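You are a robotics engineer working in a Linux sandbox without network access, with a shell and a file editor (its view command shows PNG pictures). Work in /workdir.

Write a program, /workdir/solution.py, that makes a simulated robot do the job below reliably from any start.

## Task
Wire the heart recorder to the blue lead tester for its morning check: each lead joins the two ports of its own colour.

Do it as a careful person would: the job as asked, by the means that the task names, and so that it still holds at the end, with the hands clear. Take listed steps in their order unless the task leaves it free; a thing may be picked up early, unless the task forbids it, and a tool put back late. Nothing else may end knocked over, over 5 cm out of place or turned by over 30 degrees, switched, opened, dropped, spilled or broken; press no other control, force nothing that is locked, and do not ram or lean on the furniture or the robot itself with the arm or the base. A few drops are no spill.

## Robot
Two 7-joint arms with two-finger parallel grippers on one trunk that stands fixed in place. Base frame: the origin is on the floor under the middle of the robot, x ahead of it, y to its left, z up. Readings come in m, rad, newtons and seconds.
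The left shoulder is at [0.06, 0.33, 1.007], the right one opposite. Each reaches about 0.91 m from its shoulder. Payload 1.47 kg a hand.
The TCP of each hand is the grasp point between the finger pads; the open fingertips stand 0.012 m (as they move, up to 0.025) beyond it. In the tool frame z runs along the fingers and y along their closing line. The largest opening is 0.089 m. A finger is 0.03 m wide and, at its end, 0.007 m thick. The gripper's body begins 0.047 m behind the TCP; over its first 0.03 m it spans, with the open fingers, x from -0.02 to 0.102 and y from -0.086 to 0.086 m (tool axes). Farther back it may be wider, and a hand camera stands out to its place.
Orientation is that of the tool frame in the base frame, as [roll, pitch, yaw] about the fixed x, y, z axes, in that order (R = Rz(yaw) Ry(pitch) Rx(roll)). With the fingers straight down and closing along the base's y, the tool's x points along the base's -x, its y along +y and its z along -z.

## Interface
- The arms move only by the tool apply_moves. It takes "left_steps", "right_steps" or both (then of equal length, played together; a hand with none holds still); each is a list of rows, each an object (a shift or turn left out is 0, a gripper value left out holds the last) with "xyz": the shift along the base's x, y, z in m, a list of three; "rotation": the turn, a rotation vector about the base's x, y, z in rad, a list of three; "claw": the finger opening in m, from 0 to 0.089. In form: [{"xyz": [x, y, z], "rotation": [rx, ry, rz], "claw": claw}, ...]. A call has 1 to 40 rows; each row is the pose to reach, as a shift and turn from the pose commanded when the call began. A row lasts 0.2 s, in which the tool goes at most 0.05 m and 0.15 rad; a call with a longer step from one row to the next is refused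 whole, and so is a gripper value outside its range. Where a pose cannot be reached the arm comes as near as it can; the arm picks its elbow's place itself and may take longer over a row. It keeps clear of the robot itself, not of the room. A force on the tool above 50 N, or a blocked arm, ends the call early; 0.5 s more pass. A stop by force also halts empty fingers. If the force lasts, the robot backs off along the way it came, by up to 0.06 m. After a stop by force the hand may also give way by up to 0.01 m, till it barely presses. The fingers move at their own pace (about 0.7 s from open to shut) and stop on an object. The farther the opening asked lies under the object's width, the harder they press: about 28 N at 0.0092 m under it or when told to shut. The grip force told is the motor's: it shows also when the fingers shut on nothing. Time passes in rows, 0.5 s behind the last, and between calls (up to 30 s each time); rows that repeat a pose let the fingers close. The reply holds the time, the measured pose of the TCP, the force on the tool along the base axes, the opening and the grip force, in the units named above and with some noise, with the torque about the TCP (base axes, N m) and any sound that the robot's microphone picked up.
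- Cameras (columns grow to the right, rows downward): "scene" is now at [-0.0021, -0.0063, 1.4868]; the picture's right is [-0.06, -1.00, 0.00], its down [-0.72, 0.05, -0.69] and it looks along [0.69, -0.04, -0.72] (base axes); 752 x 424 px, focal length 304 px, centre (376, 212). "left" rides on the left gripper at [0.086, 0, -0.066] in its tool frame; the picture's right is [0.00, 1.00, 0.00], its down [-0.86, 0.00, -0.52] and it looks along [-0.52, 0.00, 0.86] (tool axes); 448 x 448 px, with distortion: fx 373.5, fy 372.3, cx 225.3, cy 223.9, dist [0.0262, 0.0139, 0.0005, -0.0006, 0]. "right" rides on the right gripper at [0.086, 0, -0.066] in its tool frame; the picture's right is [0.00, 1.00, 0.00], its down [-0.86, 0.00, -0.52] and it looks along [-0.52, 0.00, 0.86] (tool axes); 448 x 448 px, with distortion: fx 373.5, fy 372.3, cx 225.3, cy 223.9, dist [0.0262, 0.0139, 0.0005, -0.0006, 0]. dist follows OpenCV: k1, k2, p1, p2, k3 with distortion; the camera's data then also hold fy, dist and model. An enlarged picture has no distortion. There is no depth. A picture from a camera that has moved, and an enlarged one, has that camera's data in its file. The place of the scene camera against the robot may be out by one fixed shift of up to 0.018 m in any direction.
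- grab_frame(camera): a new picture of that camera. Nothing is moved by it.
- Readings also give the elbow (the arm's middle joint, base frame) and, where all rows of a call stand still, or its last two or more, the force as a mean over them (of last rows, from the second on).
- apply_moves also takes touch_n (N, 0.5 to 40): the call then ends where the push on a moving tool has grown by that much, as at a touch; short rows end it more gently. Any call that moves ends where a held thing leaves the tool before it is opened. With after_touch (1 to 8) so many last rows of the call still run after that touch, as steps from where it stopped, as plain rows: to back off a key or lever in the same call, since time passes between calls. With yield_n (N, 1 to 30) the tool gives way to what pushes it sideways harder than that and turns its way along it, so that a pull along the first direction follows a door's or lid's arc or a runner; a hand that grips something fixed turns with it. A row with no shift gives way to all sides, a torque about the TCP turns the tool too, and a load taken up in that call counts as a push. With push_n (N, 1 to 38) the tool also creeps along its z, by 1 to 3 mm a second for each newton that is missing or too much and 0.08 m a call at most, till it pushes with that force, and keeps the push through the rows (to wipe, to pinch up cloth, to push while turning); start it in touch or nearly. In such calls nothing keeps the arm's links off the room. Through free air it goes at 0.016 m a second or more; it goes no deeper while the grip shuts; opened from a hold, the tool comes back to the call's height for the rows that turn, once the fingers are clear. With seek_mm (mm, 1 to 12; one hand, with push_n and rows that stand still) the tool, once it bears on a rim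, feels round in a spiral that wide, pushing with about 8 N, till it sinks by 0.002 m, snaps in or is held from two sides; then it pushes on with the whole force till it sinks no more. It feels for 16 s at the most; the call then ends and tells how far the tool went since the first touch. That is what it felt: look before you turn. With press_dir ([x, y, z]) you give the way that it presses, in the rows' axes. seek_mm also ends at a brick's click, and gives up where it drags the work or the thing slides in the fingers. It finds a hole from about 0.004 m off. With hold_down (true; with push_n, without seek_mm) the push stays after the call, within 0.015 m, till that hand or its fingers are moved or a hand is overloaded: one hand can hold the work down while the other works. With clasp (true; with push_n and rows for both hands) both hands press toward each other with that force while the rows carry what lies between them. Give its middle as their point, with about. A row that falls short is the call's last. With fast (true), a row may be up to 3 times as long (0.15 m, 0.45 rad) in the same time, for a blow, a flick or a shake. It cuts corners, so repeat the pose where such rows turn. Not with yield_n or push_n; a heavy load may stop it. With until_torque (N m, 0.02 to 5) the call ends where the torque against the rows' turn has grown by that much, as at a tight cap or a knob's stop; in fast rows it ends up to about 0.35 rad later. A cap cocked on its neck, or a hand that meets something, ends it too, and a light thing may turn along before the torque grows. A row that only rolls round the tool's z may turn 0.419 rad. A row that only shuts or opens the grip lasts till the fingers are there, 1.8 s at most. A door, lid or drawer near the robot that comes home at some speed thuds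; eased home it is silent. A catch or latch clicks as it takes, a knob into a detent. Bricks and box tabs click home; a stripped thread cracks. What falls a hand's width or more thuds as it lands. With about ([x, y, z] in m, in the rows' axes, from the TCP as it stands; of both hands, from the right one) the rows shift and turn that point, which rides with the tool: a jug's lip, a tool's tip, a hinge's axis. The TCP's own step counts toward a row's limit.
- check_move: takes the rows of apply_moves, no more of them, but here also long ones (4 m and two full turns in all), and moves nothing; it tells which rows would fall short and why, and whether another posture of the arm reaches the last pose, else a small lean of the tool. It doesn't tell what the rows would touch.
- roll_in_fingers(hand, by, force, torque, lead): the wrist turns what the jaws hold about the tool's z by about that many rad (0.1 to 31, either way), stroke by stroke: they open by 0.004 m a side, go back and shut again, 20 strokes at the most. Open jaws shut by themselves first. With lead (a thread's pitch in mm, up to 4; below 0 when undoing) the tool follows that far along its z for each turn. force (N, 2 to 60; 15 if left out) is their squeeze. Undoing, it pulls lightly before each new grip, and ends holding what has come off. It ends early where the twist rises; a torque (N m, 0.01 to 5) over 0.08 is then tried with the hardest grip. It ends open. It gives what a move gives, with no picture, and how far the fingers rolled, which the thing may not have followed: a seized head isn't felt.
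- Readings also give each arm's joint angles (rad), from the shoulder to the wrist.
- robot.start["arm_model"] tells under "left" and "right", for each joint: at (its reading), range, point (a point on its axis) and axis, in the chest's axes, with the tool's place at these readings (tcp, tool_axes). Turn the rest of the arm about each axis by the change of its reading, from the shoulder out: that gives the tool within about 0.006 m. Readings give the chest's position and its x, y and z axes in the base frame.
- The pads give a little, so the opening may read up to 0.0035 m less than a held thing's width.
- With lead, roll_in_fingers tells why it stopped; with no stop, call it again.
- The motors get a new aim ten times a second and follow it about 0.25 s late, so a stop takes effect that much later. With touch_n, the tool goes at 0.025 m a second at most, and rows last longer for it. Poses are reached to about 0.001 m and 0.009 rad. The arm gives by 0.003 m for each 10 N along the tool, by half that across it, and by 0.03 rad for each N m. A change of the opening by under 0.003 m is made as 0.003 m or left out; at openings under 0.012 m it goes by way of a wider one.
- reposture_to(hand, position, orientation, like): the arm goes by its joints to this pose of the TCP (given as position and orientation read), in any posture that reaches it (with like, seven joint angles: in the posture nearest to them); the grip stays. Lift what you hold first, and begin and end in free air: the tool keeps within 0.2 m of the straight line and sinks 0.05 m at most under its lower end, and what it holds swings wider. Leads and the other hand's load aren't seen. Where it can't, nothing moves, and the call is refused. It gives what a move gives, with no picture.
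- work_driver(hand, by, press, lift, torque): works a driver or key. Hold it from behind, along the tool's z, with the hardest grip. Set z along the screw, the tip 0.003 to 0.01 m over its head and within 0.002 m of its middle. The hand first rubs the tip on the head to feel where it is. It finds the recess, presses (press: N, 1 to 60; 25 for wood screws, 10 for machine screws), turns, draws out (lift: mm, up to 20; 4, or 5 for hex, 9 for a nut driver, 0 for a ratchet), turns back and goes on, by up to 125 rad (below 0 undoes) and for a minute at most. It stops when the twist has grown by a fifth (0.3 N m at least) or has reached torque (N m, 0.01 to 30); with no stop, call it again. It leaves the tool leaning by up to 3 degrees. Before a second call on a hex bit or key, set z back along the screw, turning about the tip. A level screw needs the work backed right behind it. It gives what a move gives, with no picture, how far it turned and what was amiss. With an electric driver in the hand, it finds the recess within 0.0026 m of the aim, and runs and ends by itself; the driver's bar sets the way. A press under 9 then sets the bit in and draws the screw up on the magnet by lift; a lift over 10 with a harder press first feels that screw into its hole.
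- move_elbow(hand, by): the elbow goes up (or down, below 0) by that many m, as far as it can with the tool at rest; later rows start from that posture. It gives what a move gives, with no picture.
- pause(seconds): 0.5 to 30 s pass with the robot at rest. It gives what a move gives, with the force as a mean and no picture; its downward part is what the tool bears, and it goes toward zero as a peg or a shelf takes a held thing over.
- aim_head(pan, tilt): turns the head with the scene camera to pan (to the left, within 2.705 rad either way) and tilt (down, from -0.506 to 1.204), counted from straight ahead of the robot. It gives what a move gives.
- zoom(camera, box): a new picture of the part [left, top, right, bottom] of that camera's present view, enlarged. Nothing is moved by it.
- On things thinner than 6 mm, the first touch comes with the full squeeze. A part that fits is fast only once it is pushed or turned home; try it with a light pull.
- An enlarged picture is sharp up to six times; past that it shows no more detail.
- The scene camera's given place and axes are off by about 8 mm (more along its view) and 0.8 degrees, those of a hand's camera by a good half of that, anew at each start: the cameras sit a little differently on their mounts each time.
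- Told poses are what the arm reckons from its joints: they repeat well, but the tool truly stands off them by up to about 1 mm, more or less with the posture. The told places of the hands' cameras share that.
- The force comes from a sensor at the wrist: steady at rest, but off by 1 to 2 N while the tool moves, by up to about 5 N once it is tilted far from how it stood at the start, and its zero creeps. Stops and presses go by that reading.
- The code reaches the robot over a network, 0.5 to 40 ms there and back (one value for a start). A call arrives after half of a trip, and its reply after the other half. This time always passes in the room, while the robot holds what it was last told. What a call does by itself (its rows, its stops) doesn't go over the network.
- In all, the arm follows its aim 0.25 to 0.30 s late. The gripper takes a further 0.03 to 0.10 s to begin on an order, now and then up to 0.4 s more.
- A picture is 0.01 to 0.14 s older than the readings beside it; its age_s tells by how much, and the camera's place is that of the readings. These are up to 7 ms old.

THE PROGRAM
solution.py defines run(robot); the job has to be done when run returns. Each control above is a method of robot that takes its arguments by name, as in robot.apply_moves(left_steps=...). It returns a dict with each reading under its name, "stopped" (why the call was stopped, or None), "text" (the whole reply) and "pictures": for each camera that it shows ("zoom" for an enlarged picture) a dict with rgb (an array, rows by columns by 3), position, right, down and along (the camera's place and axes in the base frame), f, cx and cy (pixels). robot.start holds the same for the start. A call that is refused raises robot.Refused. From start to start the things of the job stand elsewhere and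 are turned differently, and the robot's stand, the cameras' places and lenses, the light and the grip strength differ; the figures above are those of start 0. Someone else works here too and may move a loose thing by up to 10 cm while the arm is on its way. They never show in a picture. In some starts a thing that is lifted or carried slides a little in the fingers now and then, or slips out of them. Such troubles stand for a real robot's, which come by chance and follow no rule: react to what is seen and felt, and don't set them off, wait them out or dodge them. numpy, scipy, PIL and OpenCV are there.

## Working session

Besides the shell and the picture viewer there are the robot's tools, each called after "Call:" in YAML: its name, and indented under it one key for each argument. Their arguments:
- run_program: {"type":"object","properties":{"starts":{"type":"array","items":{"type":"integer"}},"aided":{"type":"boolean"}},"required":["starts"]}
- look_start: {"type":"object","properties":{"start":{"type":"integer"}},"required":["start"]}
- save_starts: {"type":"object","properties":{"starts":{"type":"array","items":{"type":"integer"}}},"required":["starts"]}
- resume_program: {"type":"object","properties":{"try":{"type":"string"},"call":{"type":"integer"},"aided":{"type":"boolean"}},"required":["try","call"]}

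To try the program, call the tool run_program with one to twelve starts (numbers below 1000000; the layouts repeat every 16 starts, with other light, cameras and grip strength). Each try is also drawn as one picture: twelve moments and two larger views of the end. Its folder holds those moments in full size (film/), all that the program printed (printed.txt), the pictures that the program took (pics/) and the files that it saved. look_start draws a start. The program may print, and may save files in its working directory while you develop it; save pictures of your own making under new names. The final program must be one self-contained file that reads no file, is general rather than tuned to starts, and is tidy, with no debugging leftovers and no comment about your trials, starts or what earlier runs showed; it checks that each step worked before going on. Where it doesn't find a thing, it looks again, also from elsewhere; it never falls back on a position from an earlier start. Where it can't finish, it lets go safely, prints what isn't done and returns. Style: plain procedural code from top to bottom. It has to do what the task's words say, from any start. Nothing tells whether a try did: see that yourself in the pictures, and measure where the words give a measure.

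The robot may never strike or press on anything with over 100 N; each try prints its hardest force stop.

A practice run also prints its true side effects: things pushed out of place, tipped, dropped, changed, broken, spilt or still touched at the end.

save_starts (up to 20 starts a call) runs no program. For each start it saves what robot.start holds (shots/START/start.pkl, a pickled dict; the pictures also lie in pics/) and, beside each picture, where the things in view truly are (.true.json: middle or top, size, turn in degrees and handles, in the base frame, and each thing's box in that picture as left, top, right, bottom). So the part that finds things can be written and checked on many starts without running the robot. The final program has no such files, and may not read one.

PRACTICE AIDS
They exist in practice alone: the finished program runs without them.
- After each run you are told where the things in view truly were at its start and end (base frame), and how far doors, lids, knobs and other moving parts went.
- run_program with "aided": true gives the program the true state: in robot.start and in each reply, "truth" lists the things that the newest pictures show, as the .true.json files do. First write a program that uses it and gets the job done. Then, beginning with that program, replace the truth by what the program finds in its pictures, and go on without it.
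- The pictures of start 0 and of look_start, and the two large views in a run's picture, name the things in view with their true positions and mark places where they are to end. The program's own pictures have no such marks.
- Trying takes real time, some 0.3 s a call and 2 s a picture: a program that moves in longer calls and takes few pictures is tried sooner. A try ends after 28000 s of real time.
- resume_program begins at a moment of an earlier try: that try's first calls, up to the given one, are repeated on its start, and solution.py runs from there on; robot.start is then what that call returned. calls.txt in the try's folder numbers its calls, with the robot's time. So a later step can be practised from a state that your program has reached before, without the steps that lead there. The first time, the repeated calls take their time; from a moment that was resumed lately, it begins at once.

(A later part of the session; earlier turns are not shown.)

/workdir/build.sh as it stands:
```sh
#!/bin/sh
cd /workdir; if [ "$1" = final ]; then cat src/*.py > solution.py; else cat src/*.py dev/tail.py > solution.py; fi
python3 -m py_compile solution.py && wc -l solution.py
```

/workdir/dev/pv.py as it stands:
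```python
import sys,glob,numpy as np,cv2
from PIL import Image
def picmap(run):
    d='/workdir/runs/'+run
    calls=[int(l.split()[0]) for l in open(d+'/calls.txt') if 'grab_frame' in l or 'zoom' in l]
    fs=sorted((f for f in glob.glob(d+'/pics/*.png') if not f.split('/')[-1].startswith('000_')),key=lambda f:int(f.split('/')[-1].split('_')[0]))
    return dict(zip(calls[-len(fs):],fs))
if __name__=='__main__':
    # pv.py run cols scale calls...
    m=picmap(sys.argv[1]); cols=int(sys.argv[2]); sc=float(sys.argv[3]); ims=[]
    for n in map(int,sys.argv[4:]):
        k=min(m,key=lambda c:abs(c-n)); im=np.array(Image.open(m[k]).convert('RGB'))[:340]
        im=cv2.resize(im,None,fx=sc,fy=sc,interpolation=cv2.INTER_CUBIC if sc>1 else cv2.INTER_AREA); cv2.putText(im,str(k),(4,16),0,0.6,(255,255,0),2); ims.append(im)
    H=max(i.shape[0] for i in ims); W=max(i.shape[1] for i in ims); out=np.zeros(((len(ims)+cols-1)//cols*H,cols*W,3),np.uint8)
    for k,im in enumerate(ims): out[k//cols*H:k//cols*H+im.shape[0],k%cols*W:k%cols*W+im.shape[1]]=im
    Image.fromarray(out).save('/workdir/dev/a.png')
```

```bash
cd /workdir && cat src/70_insert.py src/80_run.py dev/tail.py
```

```text
# ---------------------------------------------------------------- plugging in

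def port_axes(job, panel):
    """Columns: into the port, to the left and up, as the hand has them when it is rolled about the pin."""
    return level_axes(panel["heading"]) @ Rotation.from_euler("x", job["roll"]).as_matrix()


def pin_place(job, panel, colour):
    """The tip of the held pin from the middle of a port, in those axes."""
    tcp = (tool_pose(job)[0] - port_place(panel, colour)) @ port_axes(job, panel)
    return tcp + [BODY_AHEAD + PIN_TIP, 0, -job["hang"]]


def pose_for_pin(job, panel, colour, pin):
    axes = port_axes(job, panel)
    return port_place(panel, colour) + axes @ (np.array(pin) - [BODY_AHEAD + PIN_TIP, 0, -job["hang"]]), axes @ leaning(0)


def move_pin(job, panel, colour, pin, **options):
    return glide(job, *pose_for_pin(job, panel, colour, pin), **options)


def before_port(job, distance):
    """A place of the pin on the way to its port. A rolled hand comes in from the free side."""
    return -distance, -0.7 * distance * job["roll"], 0


def room_beside(job, panel, position, axes):
    """How far the hand stays from the other device at this pose."""
    other = next(other for other in job["panels"] if other is not panel)
    return distance_to(device_box(other), position + hand_points(2 * PLUG_RADIUS) @ axes.T)


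def roll_for(job, panel, colour):
    """How far the hand has to roll about the pin, away from the other device, to pass that on the way to this port."""
    for roll in -outward(job, panel) * np.radians([0, 10, 20, 30, 38]):
        rolled = dict(job, roll=roll)
        pins = (before_port(rolled, 0.04), (-0.012, 0, 0), (0.002, 0, -0.009))
        if min(room_beside(job, panel, *pose_for_pin(rolled, panel, colour, pin)) for pin in pins) > 0.015:
            break
    return roll


def push_felt(job, panel):
    return (job["zero force"] - felt_force(job)) @ level_axes(panel["heading"])[:, 0]


def shift_for(job, panel, force, most=4):
    """The shift that brings the pin's push up to `most` N nearer to this force, and frees it of side loads."""
    axes = port_axes(job, panel)
    aside = (felt_force(job) - job["zero force"]) @ axes[:, 1:]
    return axes @ np.linalg.solve(STIFFNESS, np.r_[np.clip(force - push_felt(job, panel), -most, most), 0.7 * aside])


def press(job, panel, colour, force, limit):
    """Creep on till the pin pushes with this force, passes a depth or snaps home. Gives the depth reached."""
    for _ in range(10):
        if push_felt(job, panel) > force - 0.8 or pin_place(job, panel, colour)[0] > limit or job["snapped"] or not holds_plug(job):
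            break
        nudge(job, shift_for(job, panel, force + 0.5), rest=2)
    return pin_place(job, panel, colour)[0]


def ease_off(job, panel):
    nudge(job, shift_for(job, panel, 0, most=30), step=0.003, rest=2)


def can_twist(job, panel, colour, turn):
    """Whether the hand has room for this turn about the pin. One to the right swings the elbow toward the wall."""
    port, (position, tool) = port_place(panel, colour), tool_pose(job)
    about_pin = Rotation.from_rotvec(turn * level_axes(panel["heading"])[:, 0]).as_matrix()
    pose = port + about_pin @ (position - port), about_pin @ tool
    return (abs(job["roll"] + turn) < MOST_ROLL and room_beside(job, panel, *pose) > 0.002
            and (turn < 0 or follow(job, joint_angles(job), *pose) is not None))


def twist(job, panel, colour, force):
    """Twist the plug to and fro about its pin, pushing it on all the while."""
    right = next((turn for turn in np.linspace(TWIST, 0, 10) if can_twist(job, panel, colour, turn)), 0)
    left = next((turn for turn in np.linspace(TWIST + (TWIST - right) / 3, 0, 10) if can_twist(job, panel, colour, -turn)), 0)
    ahead, shift = level_axes(panel["heading"])[:, 0], shift_for(job, panel, force)
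    parts = np.minimum(np.arange(1, 41) / 38, 1)
    turns = np.where(parts < 0.5, right, left) * np.sin(2 * np.pi * parts) * np.minimum(1, 4 * np.sin(np.pi * parts))
    rows = [{"xyz": (min(1, 8 * part) * shift + 0.0012 * part * ahead).tolist(), "rotation": (turn * ahead).tolist()}
            for part, turn in zip(parts, turns)]
    drift = pin_place(job, panel, colour)[1] * port_axes(job, panel)[:, 1]
    play(job, rows, about=(port_place(panel, colour) + drift - tool_pose(job)[0]).tolist())


def work_in(job, panel, colour, force, limit, twists):
    """Push the pin on, twisting it where it sticks, till it passes a depth, drifts aside or snaps home. Gives the way it went."""
    start = pin_place(job, panel, colour)
    press(job, panel, colour, force, limit)
    for _ in range(twists):
        depth, left, _ = pin_place(job, panel, colour)
        if job["snapped"] or depth > limit or abs(left - start[1]) > MOST_DRIFT or not holds_plug(job):
            break
        twist(job, panel, colour, force)
    return pin_place(job, panel, colour) - start


def face_port(job, panel, colour):
    """Bring the held plug in front of its port, and see exactly where that is. Tells if all is ready."""
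    for _ in range(3):
        job["roll"] = roll_for(job, panel, colour)
        if not carry(job, pose_for_pin(job, panel, colour, before_port(job, 0.05))[0], panel["heading"]):
            return False
        view = take_view(job)
        if not track_panel(job, [view], panel) and colour in refit_panel(job, [view], panel, colour):
            break
    else:
        return False
    if job["roll"] and not tow(job, tool_pose(job)[0], port_axes(job, panel) @ leaning(0), felt_force(job)):
        return False
    if not move_pin(job, panel, colour, before_port(job, 0.03), step=0.005, touch_n=4):
        return False
    nudge(job, (0, 0, 0), rest=2)
    job["zero force"] = felt_force(job)
    return holds_plug(job) and colour in refit_panel(job, [take_view(job)], panel, colour)


def find_hole(job, panel, colour):
    """Feel the face beside the hole, then try spots till the pin sinks in at once. Gives the face's depth, or None.

    A pin that creeps deeper from spot to spot is only giving way in the fingers.
    """
    beside = 0.0055 * outward(job, panel)
    if not move_pin(job, panel, colour, (-0.012, beside, 0), step=0.004, touch_n=3):
        return None
    if move_pin(job, panel, colour, (0.005, beside, 0), step=0.0015, touch_n=2.5):
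        return None
    face = press(job, panel, colour, 3.5, 0.006)
    spots = [np.array([left, up + left % 0.003 / 2]) for left in np.arange(-2, 3) * 0.0015 for up in np.arange(-5, 6) * 0.0015]
    spots.sort(key=lambda spot: np.linalg.norm(spot / [1, 2.2]))
    deepest = face
    for spot in spots[:13]:
        nudge(job, -0.0045 * level_axes(panel["heading"])[:, 0])
        move_pin(job, panel, colour, np.r_[face - 0.003, job["aim"] + spot], rest=1)
        move_pin(job, panel, colour, np.r_[face + 0.001, job["aim"] + spot], step=0.002, rest=2)
        depth = press(job, panel, colour, 4, face + 0.003)
        if depth > deepest + 0.0014:
            return face
        deepest = max(deepest, depth)
        if deepest > face + 0.0014 or not holds_plug(job):
            break
    return None


def push_home(job, panel, colour):
    """With the open fingers round a plug that its port already holds: work it on till it snaps home, seat it and let go.

    Where it doesn't snap, the next push on this device is lighter if that gave way, and else harder.
    """
    job["zero force"] = felt_force(job)
    set_claw(job, 0)
    nudge(job, (0, 0, 0), rest=2)
    if holds_plug(job):
        on, aside, _ = work_in(job, panel, colour, panel["push"], pin_place(job, panel, colour)[0] + MOST_DEPTH, 14)
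        if job["snapped"]:
            twist(job, panel, colour, min(panel["push"], PUSH - 2))
        else:
            panel["push"] += -1 if on > MOST_DEPTH or abs(aside) > MOST_DRIFT else 1.5
        ease_off(job, panel)
    panel["plugged"][colour] = job["snapped"]
    let_go(job)


def plug_in(job, panel, colour):
    """Put the held plug into its port. Tells if it went in; where it doesn't, back off with it.

    Once the port holds it, the hand takes it anew, deeper and farther back, so that the fingers stay clear of the face.
    """
    if not face_port(job, panel, colour):
        return False
    job["snapped"] = False
    face = find_hole(job, panel, colour)
    hole = pin_place(job, panel, colour)[1:]
    if (face is None or np.linalg.norm(work_in(job, panel, colour, PUSH, face + 0.006, 3)[1:]) > 0.0035
            or pin_place(job, panel, colour)[0] < face + 0.0045):
        nudge(job, -0.016 * level_axes(panel["heading"])[:, 0], step=0.004)
        move_pin(job, panel, colour, before_port(job, 0.03), touch_n=TAUT)
        return False
    job["aim"] += np.clip(hole - job["aim"], -0.002, 0.002) / 3
    back = min(0.002 - pin_place(job, panel, colour)[0], -0.004)
    ease_off(job, panel)
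    set_claw(job, 2 * PLUG_RADIUS + 0.007)
    nudge(job, port_axes(job, panel) @ [back, 0, -0.009], rest=2)
    push_home(job, panel, colour)
    return True


def reseat(job, panel, colour):
    """Take a plug that stands in its port but isn't home, and push it on."""
    job["tried"].append(port_place(panel, colour))
    job["hang"], job["snapped"] = FINGER_DROP - PLUG_RADIUS, False
    job["roll"] = roll_for(job, panel, colour)
    set_claw(job, 2 * PLUG_RADIUS + 0.007)
    if travel(job, pose_for_pin(job, panel, colour, before_port(job, 0.05))[0] + 0.04 * UP, panel["heading"]):
        refit_panel(job, [take_view(job)], panel)
        way = ((-0.005, 0, 0.03), np.r_[0.002, job["aim"] - [0, 0.009]])
        if all(move_pin(job, panel, colour, pin, step=0.005, rest=2, touch_n=4) for pin in way):
            push_home(job, panel, colour)
        else:
            let_go(job)


# ---------------------------------------------------------------- the job

def end_name(job, plug):
    return plug["colour"], panel_for(job, plug)["name"]


def hindrance(job, plug, other):
    """How much harder the other plug is to take once this one is in its port, with its cable hanging inward from there."""
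    panel = panel_for(job, plug)
    if other["colour"] == plug["colour"] or panel_for(job, other) is not panel:
        return 0
    before = min(grasp["cost"] for grasp in square_grasps(job, other))
    panel["plugged"][plug["colour"]] = True
    after = min(grasp["cost"] for grasp in square_grasps(job, other))
    del panel["plugged"][plug["colour"]]
    beyond = outward(job, panel) * (other["middle"] - port_place(panel, plug["colour"]))[1]
    return min(after - before, 20) + 10 * np.clip((0.06 - beyond) / 0.04, 0, 1)


def burden(plug):
    """Up to 1, how surely another cable lies across this plug or close behind it, and would ride along to the port.

    Black counts more, since the colours beside it bleed into it.
    """
    body = {span: (plug["middle"] - span * level_axes(plug["heading"])[:, 0], plug["heading"]) for span in np.arange(-2, 5) * 0.005}
    loads = []
    for span, (point, heading) in {**body, **trace_cable(plug["bench"], plug)}.items():
        along, beside, _ = level_axes(heading).T
        shares = colours_on(plug["bench"], grid(point, steps(along, 0.002, 0.001), steps(beside, 0.001, 0.001))).min(1)
        others = np.delete((shares - shares.min(1, keepdims=True)) * [1, 1, 3, 1], COLOURS.index(plug["colour"]), axis=1)
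        loads.append(np.clip((others.max() - 0.45) / 0.15, 0, 1) * np.clip((0.13 - span) / 0.07, 0, 1))
    return max(loads)


def next_plug(job):
    """The plug to see to next, and whether it is only to be laid somewhere better.

    One device is wired before the other, since moving one end of a lead shifts its loose end, and inner ports before
    outer ones. Those plugs go first that can't be taken squarely where they lie, might fall off the bench, hinder the
    others least, lie on top and clear of cables, and gave no trouble before.
    """
    choices = []
    for plug in job["plugs"]:
        panel, grasp = panel_for(job, plug), best_grasp(job, square_grasps(job, plug))
        port, side = port_place(panel, plug["colour"]), outward(job, panel)
        cost = 3 * job["goes"].count(end_name(job, plug)) + 6 * tries_at(job, plug["middle"]) + 15 * tries_at(job, port)
        cost += 40 * max(0, 0.45 - plug["score"]) - 40 * (panel is job["device"]) - 20 * plug["middle"][0]
        cost += 40 * side * (port - panel["middle"])[1] - 15 * np.clip((job["edge"] + 0.04 - plug["middle"][0]) / 0.02, 0, 1)
        cost -= 25 * abs(roll_for(job, panel, plug["colour"]))
        if grasp is None:
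            choices.append((cost - 15, plug, False))
            continue
        harms = [hindrance(job, plug, other) for other in job["plugs"]]
        cost += min(grasp["clutter"], 10) / 2 + sum(harms)
        other = job["plugs"][np.argmax(harms)]
        if max(harms) > 6 and side * (port_place(panel, other["colour"]) - port)[1] > 0 and job["goes"].count(end_name(job, other)) < 3:
            choices.append((cost, other, True))
        else:
            choices.append((cost + sum(harms), plug, False))
    return min(choices, key=lambda choice: choice[0] + 28 * burden(choice[1]))[1:]


def move_end(job, benches, plug, grasps, aside):
    """Take an end of a lead by the best of these grasps. Plug it in if the hold is firm, or else lay it somewhere better."""
    panel, grasp = panel_for(job, plug), best_grasp(job, grasps)
    if grasp is None:
        job["tried"].append(plug["middle"])
        return
    job["lead"] = plug["colour"]
    hold = take_hold(job, grasp)
    if hold == "firm" and not aside:
        if plug_in(job, panel, plug["colour"]):
            return
        job["tried"].append(port_place(panel, plug["colour"]))
    job["tried"].append(grasp["pinch"])
    if hold is None:
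        let_go(job)
    elif grasp["span"] > 0.092:
        draw_along(job, plug, grasp)
    else:
        lay_down(job, benches, plug, grasp)


def see_to_plug(job, benches, seen, aside):
    """One go at a plug: look at it closely and take it by its body, or else by its cable."""
    job["device"] = panel_for(job, seen)
    job["goes"].append(end_name(job, seen))
    plug = look_closely(job, seen)
    if plug is not None:
        move_end(job, benches, plug, all_grasps(job, plug) + cable_grasps(job, [plug["bench"]] + benches, plug), aside)
    elif tries_at(job, seen["middle"]) % 2:
        move_end(job, benches, seen, cable_grasps(job, benches, seen), aside)
    if plug is None:
        job["tried"].append(seen["middle"])


def draw_into_view(job, benches, colour):
    """Take a lead whose plug doesn't show by the farthest stretch of its cable, and draw that into the open."""
    stretches, root = [stretch for bench in benches for stretch in find_stretches(bench, colour)], lead_root(job, colour)
    if stretches:
        end = max(stretches, key=lambda stretch: np.linalg.norm(stretch["middle"] - root))
        heading = end["heading"] + np.pi * ((end["middle"] - root) @ level_axes(end["heading"])[:, 0] < 0)
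        plug = dict(end, middle=end["middle"] + 0.03 * level_axes(heading)[:, 0], heading=heading)
        move_end(job, benches, plug, cable_grasps(job, benches, plug), True)


def wire_leads(job):
    """Look, see to one plug and look again, till every port shows its plug and each has snapped home."""
    for turn in range(60):
        benches = survey(job, NEAR_STATIONS)
        views = [bench["view"] for bench in benches]
        for panel in job["panels"]:
            panel["plugged"] = {colour: home for colour, home in panel["plugged"].items() if sits_in_port(job, views, panel, colour)}
        unseated = [(panel, colour) for panel in job["panels"] for colour, home in panel["plugged"].items()
                    if not home and tries_at(job, port_place(panel, colour), 0.02) < 5]
        if unseated:
            reseat(job, *unseated[0])
            continue
        colours = [colour for colour in COLOURS if open_panels(job, colour)]
        if not colours:
            return
        job["plugs"] = loose_plugs(job, benches)
        if len(job["plugs"]) < sum(len(open_panels(job, colour)) for colour in colours):
            benches += survey(job, FAR_STATIONS)
            job["plugs"] = loose_plugs(job, benches)
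        if job["plugs"]:
            see_to_plug(job, benches, *next_plug(job))
        else:
            draw_into_view(job, benches, colours[turn % len(colours)])


def report(job):
    left_over = [f"the {colour} lead isn't {'snapped home ' * (colour in panel['plugged'])}in the {panel['name']}"
                 for panel in job["panels"] for colour in COLOURS if not panel["plugged"].get(colour)]
    print("Not done: " + "; ".join(left_over) + "." if left_over else "Done: each lead joins the two ports of its colour.")


def run(robot):
    job = {"robot": robot, "reply": robot.start, "right bound": -0.40, "mount": np.zeros(6), "bench": USUAL_BENCH,
           "hang": FINGER_DROP - PLUG_RADIUS, "aim": np.zeros(2), "plugs": [], "tried": [], "goes": [], "device": None,
           "lead": None, "snapped": False}
    ready_arms(job)
    if not (find_panels(job) or find_panels(job)):
        print("Not done: the two rows of ports weren't found, and no lead is plugged in.")
        return
    benches = survey(job, NEAR_STATIONS)
    if not feel_bench(job, benches):
        print("Not done: the bench wasn't felt where it was seen, and no lead is plugged in.")
        return
    job["edge"] = front_edge(job, benches)
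    try:
        wire_leads(job)
    except (robot.Refused, RuntimeError) as trouble:
        print(f"Stopped early: {trouble}.")
        set_claw(job, held_width(job) + 0.01)
    report(job)


# ---- development logging
import pickle as _pk, time as _tm, traceback as _tb
_LOG=open('log.txt','w'); _VIEWS=[]; _D=[0]; _N=[0]
def _f(v):
    if isinstance(v,dict): return '{'+', '.join('%s:%s'%(k,_f(x)) for k,x in v.items() if k in('colour','middle','heading','score','cost','clutter','opening','backwards','lean','radius','pinch','name','position'))+'}'
    if isinstance(v,np.ndarray): return str(np.round(v,4).tolist()) if v.size<8 else 'arr'
    if isinstance(v,(float,np.floating)): return '%.4f'%v
    if isinstance(v,(list,tuple)): return '['+', '.join(_f(x) for x in v)+']'
    return str(v)
def _w(*a):
    print('  '*_D[0]+' '.join(map(str,a)),file=_LOG); _LOG.flush()
def _wrap(name,args=True):
    fn=globals()[name]
    def g(job,*a,**k):
        _w('>',name,*[_f(x) for x in a if args],'#%d t=%.1f'%(_N[0],job['reply']['time_s'])); _D[0]+=1
        try: r=fn(job,*a,**k)
        finally: _D[0]-=1
        _w('<',name,_f(r) if name!='survey' else len(r))
        if name in('find_panels','feel_bench'): _w('  state',_f(job['mount']*1000),_f(job['bench']),_f(job.get('panels',[])))
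        if name=='take_hold': _w('  hang',_f(job.get('hang')),'gap',held_width(job))
        if name=='take_hold': _w('  joints',np.round(job['reply']['right_joint angles'],2).tolist())
        if name=='plug_in': _w('  aim',_f(job['aim']*1000),'joints',np.round(job['reply']['right_joint angles'],2).tolist())
        if name=='press': _w('  pin',np.round(pin_place(job,a[0],a[1])*1000,1).tolist(),'F',np.round((felt_force(job)-job['zero force'])@level_axes(a[0]['heading']),1).tolist())
        return r
    globals()[name]=g
def _wrap1(name):
    fn=globals()[name]
    def g(job,*a,**k):
        r=fn(job,*a,**k); _w('=',name,_f(r),*([_f(a[1])] if name in('refit_panel','track_panel') else []),*(['d=%.4f'%(r-job['bench'])] if name=='touch_down' and r else [])); return r
    globals()[name]=g
for _n in ('find_panels','survey','feel_bench','see_to_plug','draw_into_view','lay_down','face_port','find_hole','push_home','plug_in','put_down','let_go','reseat','draw_along'): _wrap(_n,False)
for _n in ('look_closely','take_hold','carry'): _wrap(_n)
for _n in ('loose_plugs','touch_down','refit_panel','next_plug','front_edge'): _wrap1(_n)
_press=press
def press(job,panel,colour,force,limit):
    job['_trace']=(panel,colour,[])
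    r=_press(job,panel,colour,force,limit); tr=job.pop('_trace')[2]
    _w('press %.1f lim %.1f ->'%(force,limit*1000),np.round(pin_place(job,panel,colour)*1000,1).tolist(),' '.join(tr)); return r
_twist=twist
def twist(job,panel,colour,force):
    _twist(job,panel,colour,force); _w('twist ->',np.round(pin_place(job,panel,colour)*1000,1).tolist(),np.round((felt_force(job)-job['zero force'])@level_axes(panel['heading']),1).tolist(),held_width(job),job['snapped'])
_ph=push_home
def push_home(job,panel,colour):
    _w('regrip [0]',np.round(pin_place(job,panel,colour)*1000,1).tolist(),'push',panel['push']); _ph(job,panel,colour)
    if not panel['plugged'][colour]: _w('!! NOSNAP',panel['name'],colour,'push now',panel['push'])
_sits=sits_in_port
def sits_in_port(job,views,panel,colour):
    r=_sits(job,views,panel,colour)
    if not r: _w('!! NOT IN PORT',panel['name'],colour)
    return r
_haul=haul
def haul(job,position,heading):
    job['_h']=[]; f=felt_force(job); r=_haul(job,position,heading); h=job.pop('_h')
    _w('haul' if r else '!! HAUL stopped',_f(position),_f(heading),'F0',np.round(f,1).tolist(),*h); return r
_rise=rise
def rise(job):
    job['_h']=[]; f=felt_force(job); r=_rise(job); h=job.pop('_h')
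    _w('rise' if r else '!! RISE stopped','F0',np.round(f,1).tolist(),*h); return r
_tuck=tuck_elbow
def tuck_elbow(job,*a):
    n=_N[0]; j=joint_angles(job); _tuck(job,*a)
    if _N[0]-n>1: _w('!! big tuck #%d'%n,_N[0]-n,_f(a[0]),j.round(2).tolist(),joint_angles(job).round(2).tolist())
_off=off_wall
def off_wall(job,*a):
    r=_off(job,*a)
    if r is None or not np.allclose(r,a[0]): _w('!! detour #%d'%_N[0],_f(a[0]),_f(r))
    return r
_glide=glide
def glide(job,*a,**k):
    r=_glide(job,*a,**k)
    if '_h' in job:
        j=np.array(job['reply']['right_joint angles']); b=_bp(job,*a)
        job['_h'].append('| %s ho%.3f dj%.2f F%s'%('' if r else 'STOP',arm_places(job,j)[3],np.abs(b-j).max() if b is not None else -1,np.round(felt_force(job),1).tolist()))
    return r
_nudge=nudge
def nudge(job,*a,**k):
    r=_nudge(job,*a,**k)
    if '_trace' in job:
        p,c,t=job['_trace']; t.append('%.1f:%.1f,%.1f,%.1f'%(pin_place(job,p,c)[0]*1000,*((felt_force(job)-job['zero force'])@level_axes(p['heading']))))
    return r
_track=track_panel
def track_panel(job,views,panel):
    b=panel['middle'].copy(); r=_track(job,views,panel)
    if r: _w('!! TRACK moved',_f(b),_f(panel))
    return r
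_bp=best_posture
_hop=hop
def hop(job,*a):
    n=_N[0]; r=_hop(job,*a)
    if _N[0]-n>1: _w('!! high hop',_N[0]-n,r,_f(a[0]))
    return r
class _R:
    def __init__(s,rb): s.rb=rb; s.start=rb.start; s.Refused=rb.Refused
    def __getattr__(s,n):
        fn=getattr(s.rb,n)
        def g(**k):
            _N[0]+=1
            try: r=fn(**k)
            except s.rb.Refused as e: _w('!! REFUSED',n,e); raise
            if n in('grab_frame','zoom'):
                _VIEWS.append((_N[0],{k2:v for k2,v in list(r['pictures'].values())[0].items() if k2!='rgb'},r.get('truth'),{k2:_JOB[0].get(k2) for k2 in()} )); _w('pic',_N[0])
                if r.get('truth'): _w('  TRUTH',[(t['name'],t['centre'],t.get('yaw'),t.get('tilt')) for t in r['truth'] if 'plug' in t['name'] or 'tester' in t['name'] or 'recorder' in t['name']])
            else:
                if 'right bound' in _JOB[0]:
                    ro=arm_places(_JOB[0],np.array(r['right_joint angles']))[3]
                    if ro<-0.035: _w('!! #%d ROOM %.3f'%(_N[0],ro),n,np.round(r['right_joint angles'],2).tolist())
                ex=[l for l in r['text'].split('\n') if any(w in l for w in('leant','out of reach','sound','heard','slid','left the','thud','click'))]
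                if ex or (r['stopped'] and 'as was asked' not in r['stopped']): _w('!! #%d'%_N[0],n,r['right_position'],r['right_force'],r['right_finger_gap'],r['stopped'],ex)
            return r
        return g
_JOB=[{}]; _T0=_tm.time()
_wl=wire_leads
def wire_leads(job):
    _JOB[0]=job
    try: return _wl(job)
    finally:
        _pk.dump({k:v for k,v in job.items() if k not in('robot','reply')},open('job.pkl','wb'))
        _w('END t=%.1f calls=%d real=%.0f cpu=%.0f'%(job['reply']['time_s'],_N[0],_tm.time()-_T0,_tm.process_time()))
_run=run
def run(robot):
    try: _run(_R(robot))
    except Exception: _w(_tb.format_exc()); raise
```

```bash
cd /workdir && ls runs | tail -14 && ls runs/042_start9008 && head -30 runs/042_start9008/calls.txt && cat runs/042_start9008/printed.txt && cat dev/h5.py && cat dev/mkr.py
```

```text
041_start89
041_start92
042_start10005
042_start1001
042_start11015
042_start12014
042_start2002
042_start3003
042_start4004
042_start5005
042_start6006
042_start7007
042_start8008
042_start9008
calls.txt
film
film.png
pics
printed.txt
solution.py
1 2.2 s apply_moves
2 7.2 s reposture_to
3 11.5 s reposture_to
4 12.5 s reposture_to
5 12.6 s grab_frame
6 14.1 s reposture_to
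7 14.1 s grab_frame
8 15.7 s reposture_to
9 15.7 s grab_frame
10 21.6 s apply_moves
11 23.4 s reposture_to
12 25.1 s reposture_to
13 25.1 s grab_frame
14 26.7 s reposture_to
15 27.8 s reposture_to
16 27.8 s grab_frame
17 30.0 s apply_moves
18 32.0 s reposture_to
19 32.0 s grab_frame
20 33.9 s reposture_to
21 33.9 s grab_frame
22 35.7 s reposture_to
23 37.5 s reposture_to
24 37.5 s grab_frame
25 40.0 s apply_moves
26 41.5 s reposture_to
27 42.7 s reposture_to
28 46.7 s apply_moves
29 50.9 s apply_moves
30 52.3 s apply_moves
Done: each lead joins the two ports of its colour.
import sys,json,numpy as np
from pv import picmap
run=sys.argv[1]; m=picmap(run); L=[l.split() for l in open('/workdir/runs/%s/calls.txt'%run)]
line=[];t=0
for n,s,_,name,*r in L:
    n=int(n); dt=float(s)-t; t=float(s)
    if name=='grab_frame':
        p=json.load(open(m[n][:-4]+'.json'))['position']; line.append('[%d %.2f,%.2f,%.2f]'%(n,*p))
    else: line.append(('r' if name[0]=='r' else '')+'%.1f'%dt)
    if name=='grab_frame' and p[2]<1.05: print(' '.join(line)); line=[]
# mkr.py RUN 'python code that adjusts job' [experiment file]  -> solution.py for a resume
import pickle,glob,sys,base64
job=pickle.load(open('/workdir/runs/%s/job.pkl'%sys.argv[1],'rb')); job.update(plugs=[],tried=[],goes=[],lead=None); [p.setdefault('push',8.5 if p['name']=='tester' else 11.5) for p in job['panels']]; exec(sys.argv[2])
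ARM=pickle.load(open('/workdir/shots/0/start.pkl','rb'))['arm_model']
src=''.join(open(f).read() for f in sorted(glob.glob('/workdir/src/*.py')))+open('/workdir/dev/tail.py').read()
src+='''
import base64
def experiment(job): wire_leads(job)
%s
def run(robot):
    job=_pk.loads(base64.b64decode(%r)); rb=_R(robot); rb.start=dict(robot.start,arm_model=%r); job.update(robot=rb,reply=robot.start); _JOB[0]=job
    try: experiment(job); report(job)
    except Exception: _w(_tb.format_exc()); raise
'''%(open('/workdir/dev/'+sys.argv[3]).read() if len(sys.argv)>3 else '',base64.b64encode(pickle.dumps(job)),ARM)
open('/workdir/solution.py','w').write(src)
```

```bash
cd /workdir && ./build.sh && cmp final_v1.py <(cat src/*.py) && echo same
```

```text
1533 solution.py
same
```

Call:
run_program:
  starts: [9008,10005]

```text
start 9008: the program ran to its end; ended at 911 s after 453 calls; force stops 0; side effects: w black lead is still touched; picture: runs/043_start9008/film.png
truly, at the start (base frame, m): green lead middle [0.546, -0.152, 0.742]; green plug middle [0.564, 0.043, 0.746], turned -119.0 degrees; green plug middle [0.529, -0.347, 0.746], turned 0.0 degrees; white lead middle [0.585, -0.051, 0.743]; white plug middle [0.576, 0.14, 0.746], turned -2.0 degrees; white plug middle [0.581, -0.241, 0.746], turned -10.0 degrees; red lead middle [0.638, -0.152, 0.743]; red plug middle [0.624, 0.042, 0.746], turned -4.0 degrees; red plug middle [0.654, -0.345, 0.746], turned 76.0 degrees; black lead middle [0.642, -0.077, 0.743]; black plug middle [0.637, 0.119, 0.746], turned 14.0 degrees; black plug middle [0.654, -0.272, 0.746], turned -23.0 degrees; lead tester middle [0.759, -0.194, 0.782], turned -94.0 degrees; round tape measure middle [0.6, 0.23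, 0.749], turned -90.0 degrees
truly, at the end (base frame, m): green lead middle [0.562, -0.133, 0.755]; green plug middle [0.563, 0.046, 0.746], turned -15.0 degrees; white lead middle [0.583, -0.046, 0.754]; white plug middle [0.577, 0.141, 0.746], turned 2.0 degrees; white plug middle [0.679, -0.167, 0.782], turned 89.0 degrees; red lead middle [0.582, -0.121, 0.763]; red plug middle [0.685, -0.035, 0.782], turned -88.0 degrees; black lead middle [0.552, -0.012, 0.799]; black plug middle [0.543, 0.034, 0.763], turned 122.0 degrees; round tape measure middle [0.6, 0.23, 0.749], turned -90.0 degrees; thick memo pad middle [0.695, 0.223, 0.748], turned -87.0 degrees; rounds card middle [0.645, 0.329, 0.797], turned -180.0 degrees; heart recorder middle [0.815, 0.032, 0.783], turned -88.0 degrees; desk file holder middle [0.645, 0.37, 0.76], turned -90.0 degrees; lead tester middle [0.76, -0.194, 0.783], turned -94.0 degrees; chart marker middle [0.791, 0.295, 0.758], turned -90.0 degrees
Stopped early: a lead hangs on the hand.
Not done: the green lead isn't in the recorder; the black lead isn't in the recorder; the white lead isn't in the recorder.

start 10005: the program ran to its end; ended at 1174 s after 606 calls; force stops 0; side effects: none; picture: runs/043_start10005/film.png
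truly, at the start (base frame, m): green lead middle [0.546, -0.093, 0.742]; green plug middle [0.553, 0.102, 0.746], turned 4.0 degrees; green plug middle [0.539, -0.289, 0.746], turned 4.0 degrees; white lead middle [0.578, -0.06, 0.742]; white plug middle [0.583, 0.136, 0.746], turned 4.0 degrees; white plug middle [0.573, -0.256, 0.746], turned 4.0 degrees; red lead middle [0.651, -0.21, 0.742]; red plug middle [0.614, -0.015, 0.746], turned 21.0 degrees; red plug middle [0.729, -0.39, 0.746], turned 22.0 degrees; black lead middle [0.637, -0.08, 0.743]; black plug middle [0.623, 0.117, 0.746], turned 7.0 degrees; black plug middle [0.636, -0.275, 0.746], turned 4.0 degrees; round tape measure middle [0.6, 0.23, 0.749], turned -90.0 degrees; rounds card middle [0.645, 0.328, 0.797], turned 180.0 degrees; thick memo pad middle [0.695, 0.223, 0.748], turned -87.0 degrees; small ward tablet middle [0.645, 0.405, 0.802], turned 180.0 degrees
truly, at the end (base frame, m): green lead middle [0.604, -0.136, 0.767]; green plug middle [0.688, 0.003, 0.782], turned -88.0 degrees; green plug middle [0.673, -0.269, 0.782], turned -106.0 degrees; white lead middle [0.605, -0.054, 0.767]; white plug middle [0.693, 0.087, 0.782], turned -94.0 degrees; white plug middle [0.681, -0.185, 0.782], turned -106.0 degrees; red lead middle [0.584, -0.139, 0.76]; red plug middle [0.686, -0.039, 0.782], turned -93.0 degrees; red plug middle [0.677, -0.227, 0.782], turned 90.0 degrees; black lead middle [0.593, -0.046, 0.76]; black plug middle [0.691, 0.045, 0.782], turned -91.0 degrees; black plug middle [0.685, -0.143, 0.782], turned -98.0 degrees; lead tester middle [0.761, -0.214, 0.783], turned -96.0 degrees; small ward tablet middle [0.645, 0.405, 0.802], turned 180.0 degrees
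Done: each lead joins the two ports of its colour.
```

```bash
cd /workdir && ls runs/043_start9008 && grep -n '!!' runs/043_start9008/log.txt | cut -c1-260; echo; tail -120 runs/043_start9008/log.txt | cut -c1-330
```

```text
calls.txt
film
film.png
job.pkl
log.txt
pics
printed.txt
solution.py
61:    !! high hop 3 True [0.6547, -0.3542, 0.8731]
115:      !! #149 apply_moves [0.6593, -0.1653, 0.7978] [-8.4, 0.4, -0.7] 0.0125 None ['heard: snap']
166:      !! #211 apply_moves [0.6657, -0.123, 0.7997] [-7.2, 1.2, 0.1] 0.0125 None ['heard: snap']
211:      !! #272 apply_moves [0.6542, -0.249, 0.7991] [-6.3, 0.7, -0.7] 0.0125 None ['heard: snap']
258:      !! #328 apply_moves [0.6584, -0.2076, 0.7983] [-5.1, 0.4, -0.2] 0.0125 None ['heard: snap']
278:    !! high hop 2 True [0.5971, 0.0221, 0.8719]
305:      !! #388 apply_moves [0.6615, -0.0363, 0.7992] [-4.7, 0.9, -1.8] 0.0125 None ['heard: snap']
347:        !! RISE stopped F0 [0.9, -0.7, 0.0] |  ho0.175 dj0.10 F[3.4, -3.2, -1.8] | STOP ho0.166 dj0.14 F[2.8, -2.7, -1.4]
348:        !! RISE stopped F0 [2.2, -2.1, 0.2] | STOP ho0.174 dj0.14 F[2.3, -2.4, -1.0]
349:        !! RISE stopped F0 [1.5, -1.5, -0.6] | STOP ho0.180 dj0.08 F[2.6, -2.1, -0.8]

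  < look_closely {colour:red, middle:[0.6024, -0.3196, 0.7469], heading:-0.9569, score:0.7950, radius:0.0060}
  > take_hold {position:[0.596, -0.3105, 0.7696], heading:-0.9569, lean:0.6981, opening:0.0190, pinch:[0.5986, -0.3142, 0.7409], radius:0.0060, backwards:False, clutter:0.0000, cost:0.0000} #289 t=585.3
    = touch_down 0.7412 d=0.0003
  < take_hold firm
    hang 0.0237 gap 0.0125
    joints [1.16, 0.8, -0.98, 2.23, -0.19, 0.23, 1.55]
  > plug_in #296 t=599.8
    > face_port #296 t=599.8
      > carry [0.5998, -0.203, 0.8066] -0.0824 #296 t=599.8
        haul [0.5998, -0.203, 0.8409] -0.0824 F0 [0.1, 0.0, 0.8] |  ho0.125 dj0.20 F[-0.1, 0.3, 0.5] |  ho0.085 dj0.39 F[0.3, -0.1, 0.5]
      < carry True
      pic 303
      = refit_panel [red, green, black, white] {score:0.9282, middle:[0.6905, -0.1898, 0.7829], heading:-0.0790, name:tester}
      pic 306
      = refit_panel [red, green, white] {score:0.9282, middle:[0.6905, -0.1899, 0.7829], heading:-0.0789, name:tester}
    < face_port True
    > find_hole #306 t=615.5
      press 3.5 lim 6.0 -> [0.1, -5.9, 0.3] 0.1:-3.9,-0.1,0.4
      press 4.0 lim 3.1 -> [3.6, 0.8, 0.6] 3.1:-2.0,-0.2,-1.3 3.6:-2.8,0.1,-1.5
    < find_hole 0.0001
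    press 11.5 lim 6.1 -> [6.2, 0.8, 1.0] 4.6:-4.6,0.2,-0.9 6.2:-3.8,1.1,-2.1
    regrip [0] [1.4, 0.6, -9.2] push 8.5
    > push_home #319 t=632.4
      press 8.5 lim 12.4 -> [2.3, 0.7, -8.8] 1.5:-3.8,-0.3,0.1 2.1:-5.8,0.8,-0.7 2.3:-9.5,-0.2,0.8
      twist -> [4.2, 1.0, -8.5] [-7.6, -0.3, 0.3] 0.0125 False
      twist -> [5.2, 0.8, -8.3] [-10.0, -0.2, 0.8] 0.0125 False
      twist -> [6.7, 0.5, -8.3] [-7.4, 0.6, -0.3] 0.0125 False
      !! #328 apply_moves [0.6584, -0.2076, 0.7983] [-5.1, 0.4, -0.2] 0.0125 None ['heard: snap']
      twist -> [8.4, 0.8, -8.3] [-5.5, -0.3, -1.1] 0.0125 True
      twist -> [9.2, 0.7, -7.8] [-9.6, -0.4, 0.6] 0.0125 True
      > let_go #330 t=682.3
        rise F0 [0.6, -0.2, 0.5] |  ho0.064 dj0.04 F[0.4, 0.0, 0.3] |  ho0.044 dj0.01 F[0.4, -0.4, 0.5]
      < let_go None
    < push_home None
  < plug_in True
    aim [0.4407, 0.7131] joints [1.2, 0.3, -0.98, 2.26, -0.01, 0.05, 0.42]
< see_to_plug None
> survey #334 t=690.7
  pic 337
  pic 339
  pic 341
< survey 3
= loose_plugs [{colour:green, middle:[0.5643, 0.0429, 0.7469], heading:1.3916, score:0.8149, radius:0.0060}, {colour:white, middle:[0.5781, 0.1397, 0.7469], heading:1.5321, score:0.7606, radius:0.0060}, {colour:black, middle:[0.6443, 0.0688, 0.7469], heading:0.6698, score:0.6411, radius:0.0060}, {colour:red, middle:[0.6115, 0.05
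= next_plug [{colour:red, middle:[0.6115, 0.054, 0.7469], heading:1.1477, score:0.6243, radius:0.0060}, False]
> see_to_plug #341 t=698.5
  > look_closely {colour:red, middle:[0.6115, 0.054, 0.7469], heading:1.1477, score:0.6243, radius:0.0060} #341 t=698.5
    rise F0 [0.5, -0.3, 0.1]
    !! high hop 2 True [0.5971, 0.0221, 0.8719]
    pic 345
  < look_closely {colour:red, middle:[0.6111, 0.0543, 0.7469], heading:1.1569, score:0.6447, radius:0.0060}
  > take_hold {position:[0.6066, 0.0441, 0.7696], heading:1.1569, lean:0.6981, opening:0.0190, pinch:[0.6084, 0.0482, 0.7409], radius:0.0060, backwards:False, clutter:2.6383, cost:2.6383} #345 t=710.2
    = touch_down 0.7403 d=-0.0006
  < take_hold firm
    hang 0.0235 gap 0.0125
    joints [-0.02, 0.85, 0.67, 1.89, 0.43, 0.01, -1.25]
  > plug_in #352 t=724.8
    > face_port #352 t=724.8
      > carry [0.6088, -0.0386, 0.8064] 0.0268 #352 t=724.8
        haul [0.6088, -0.0386, 0.8259] 0.0268 F0 [0.7, 0.0, -0.1] |  ho0.019 dj0.68 F[0.3, -0.1, -0.2] |  ho0.093 dj0.39 F[0.8, -0.2, 0.1] |  ho0.201 dj1.12 F[0.5, -0.5, 0.1]
      < carry True
      pic 361
      = refit_panel [red, green, black] {score:0.8682, middle:[0.6961, 0.027, 0.7829], heading:0.0269, name:recorder}
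      pic 364
      = refit_panel [red, green] {score:0.8682, middle:[0.6959, 0.0268, 0.7829], heading:0.0269, name:recorder}
    < face_port True
    > find_hole #364 t=741.2
      press 3.5 lim 6.0 -> [-7.0, 6.0, 0.7] -7.0:-3.5,-0.2,-0.1
      press 4.0 lim -4.0 -> [-3.7, 0.8, 2.0] -4.2:-1.5,0.9,-0.2 -3.7:-3.0,0.6,-0.8
    < find_hole -0.0070
    press 11.5 lim -1.0 -> [-1.4, 1.5, 2.4] -3.3:-5.5,0.2,-0.1 -2.9:-7.4,-0.4,-0.6 -2.2:-9.8,0.8,-1.5 -1.4:-11.4,-0.4,0.1
    twist -> [1.1, 2.2, 1.1] [-8.1, 1.8, -3.5] 0.0125 False
    regrip [0] [-4.2, 1.8, -8.6] push 11.5
    > push_home #380 t=768.3
      press 11.5 lim 6.9 -> [-0.8, 1.2, -7.8] -3.8:-3.9,-0.2,0.2 -3.2:-6.9,-0.6,0.2 -1.8:-7.9,-0.3,-0.9 -1.3:-10.0,-0.5,-0.3 -0.8:-11.7,-0.7,0.1
      !! #388 apply_moves [0.6615, -0.0363, 0.7992] [-4.7, 0.9, -1.8] 0.0125 None ['heard: snap']
      twist -> [2.9, 0.8, -7.2] [-5.6, 0.9, -1.7] 0.0125 True
      twist -> [3.5, 1.1, -6.9] [-10.6, -0.2, -0.1] 0.0125 True
      > let_go #390 t=795.0
        rise F0 [0.7, -0.1, -0.1] |  ho0.117 dj0.26 F[0.4, 0.0, 0.2] |  ho0.110 dj0.07 F[0.4, -0.5, 0.0]
      < let_go None
    < push_home None
  < plug_in True
    aim [0.5688, 1.149] joints [1.23, 0.47, -0.79, 1.98, -0.15, 0.22, 0.71]
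< see_to_plug None
> survey #395 t=804.2
  pic 398
  pic 400
  pic 403
< survey 3
= loose_plugs [{colour:green, middle:[0.5643, 0.0436, 0.7469], heading:1.3185, score:0.7158, radius:0.0060}, {colour:white, middle:[0.5776, 0.1393, 0.7469], heading:1.5523, score:0.6695, radius:0.0060}]
> survey #403 t=813.7
  pic 406
  pic 408
  pic 410
  pic 413
  pic 415
  pic 418
< survey 6
= loose_plugs [{colour:green, middle:[0.5638, 0.0432, 0.7469], heading:1.3149, score:0.7941, radius:0.0060}, {colour:white, middle:[0.5776, 0.1393, 0.7469], heading:1.5523, score:0.6695, radius:0.0060}, {colour:black, middle:[0.6899, -0.0584, 0.7469], heading:-1.2512, score:0.2204, radius:0.0060}]
= next_plug [{colour:black, middle:[0.6899, -0.0584, 0.7469], heading:-1.2512, score:0.2204, radius:0.0060}, False]
> see_to_plug #418 t=830.4
  > look_closely {colour:black, middle:[0.6899, -0.0584, 0.7469], heading:-1.2512, score:0.2204, radius:0.0060} #418 t=830.4
    pic 421
  < look_closely {colour:black, middle:[0.6874, -0.0641, 0.7469], heading:-1.0807, score:0.3277, radius:0.0060}
  > take_hold {position:[0.6078, -0.0087, 0.7696], heading:-0.7610, lean:0.6981, opening:0.0110, pinch:[0.6111, -0.0118, 0.7409], radius:0.0020, backwards:False, clutter:0.0000, cost:25.0000} #421 t=843.3
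    = touch_down 0.7410 d=0.0000
  < take_hold loose
    hang 0.0235 gap 0.002
    joints [0.99, 0.84, -0.34, 1.57, -0.63, 0.83, 1.97]
  > draw_along #428 t=861.1
    > carry [0.5278, 0.0313, 0.7696] -0.7610 #428 t=861.1
      haul [0.5278, 0.0313, 0.8409] -0.7610 F0 [0.3, 0.0, 0.0] |  ho0.177 dj0.14 F[0.4, -0.2, -0.1]
    < carry True
    > put_down #431 t=869.3
      = touch_down None
      > let_go #434 t=876.5
        !! RISE stopped F0 [0.9, -0.7, 0.0] |  ho0.175 dj0.10 F[3.4, -3.2, -1.8] | STOP ho0.166 dj0.14 F[2.8, -2.7, -1.4]
        !! RISE stopped F0 [2.2, -2.1, 0.2] | STOP ho0.174 dj0.14 F[2.3, -2.4, -1.0]
        !! RISE stopped F0 [1.5, -1.5, -0.6] | STOP ho0.180 dj0.08 F[2.6, -2.1, -0.8]
END t=909.5 calls=452 real=1893 cpu=74
```

View /workdir/runs/043_start9008/film.png

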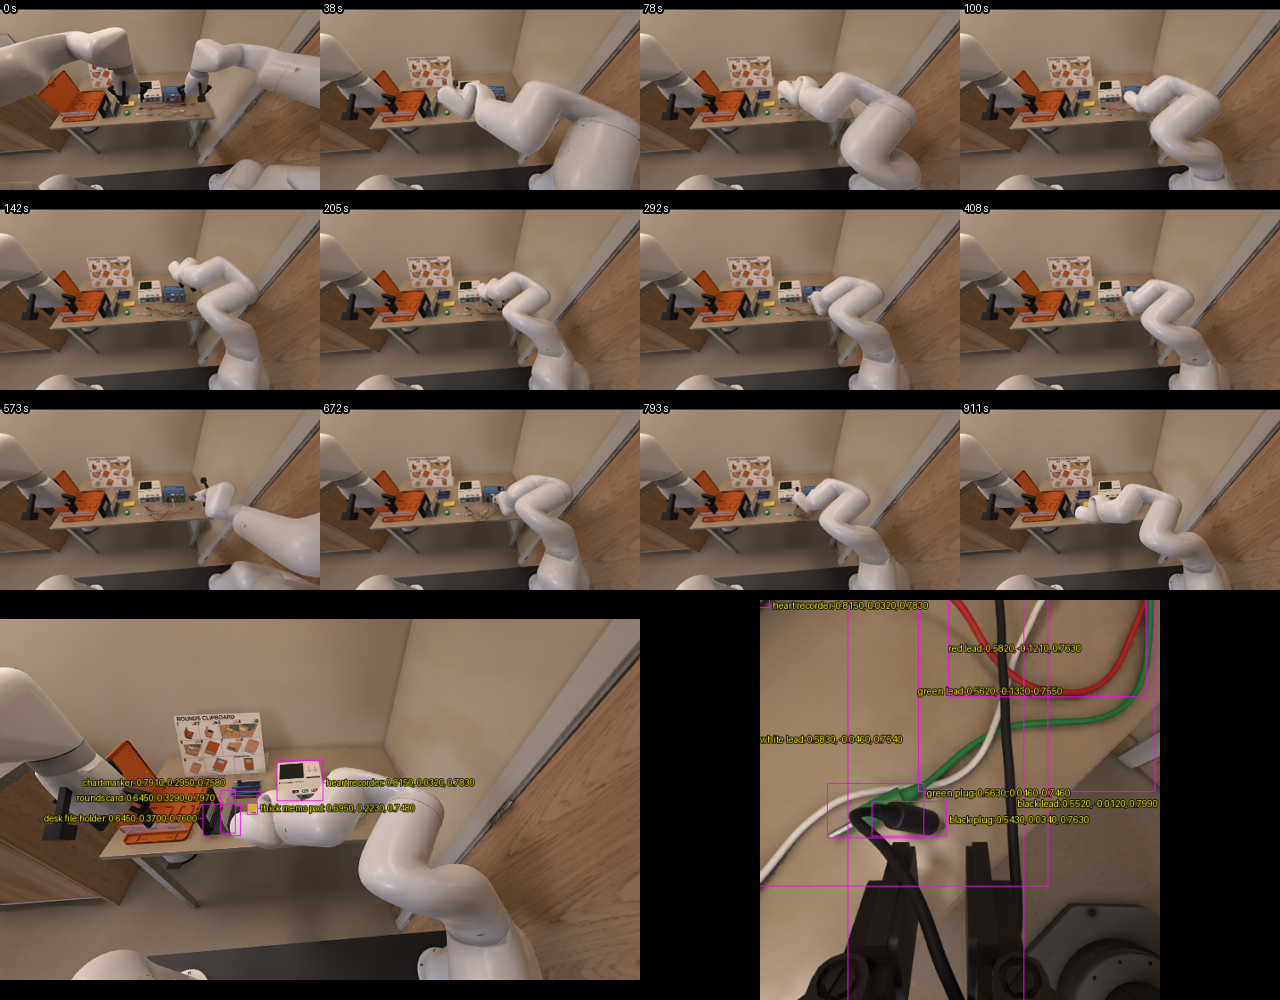

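```bash
cd /workdir && ls runs/043_start9008/film runs/043_start9008/pics | tail -50; tail -32 runs/043_start9008/calls.txt; cd dev && python3 pv.py 043_start9008 3 1 341 398 400 403 410 421
```

```text
272_right.json
272_right.png
290_right.json
290_right.png
294_right.json
294_right.png
327_right.json
327_right.png
329_right.json
329_right.png
331_right.json
331_right.png
335_right.json
335_right.png
350_right.json
350_right.png
353_right.json
353_right.png
386_right.json
386_right.png
388_right.json
388_right.png
390_right.json
390_right.png
395_right.json
395_right.png
411_right.json
411_right.png
414_right.json
414_right.png
450_right.json
450_right.png
452_right.json
452_right.png
455_right.json
455_right.png
458_right.json
458_right.png
460_right.json
460_right.png
462_right.json
462_right.png
465_right.json
465_right.png
467_right.json
467_right.png
470_right.json
470_right.png
474_right.json
474_right.png
422 849.9 s apply_moves
423 851.2 s reposture_to
424 855.3 s apply_moves
425 856.2 s apply_moves
426 859.4 s apply_moves
427 860.1 s apply_moves
428 861.1 s apply_moves
429 862.4 s apply_moves
430 865.7 s apply_moves
431 869.3 s apply_moves
432 873.0 s apply_moves
433 875.7 s apply_moves
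434 876.5 s apply_moves
435 877.5 s apply_moves
436 879.3 s apply_moves
437 882.5 s apply_moves
438 884.5 s apply_moves
439 885.9 s apply_moves
440 891.5 s apply_moves
441 893.2 s apply_moves
442 894.9 s apply_moves
443 896.7 s apply_moves
444 898.1 s apply_moves
445 898.9 s apply_moves
446 900.6 s apply_moves
447 902.1 s apply_moves
448 904.2 s apply_moves
449 905.6 s apply_moves
450 906.4 s apply_moves
451 908.2 s apply_moves
452 909.5 s apply_moves
453 910.5 s apply_moves
```

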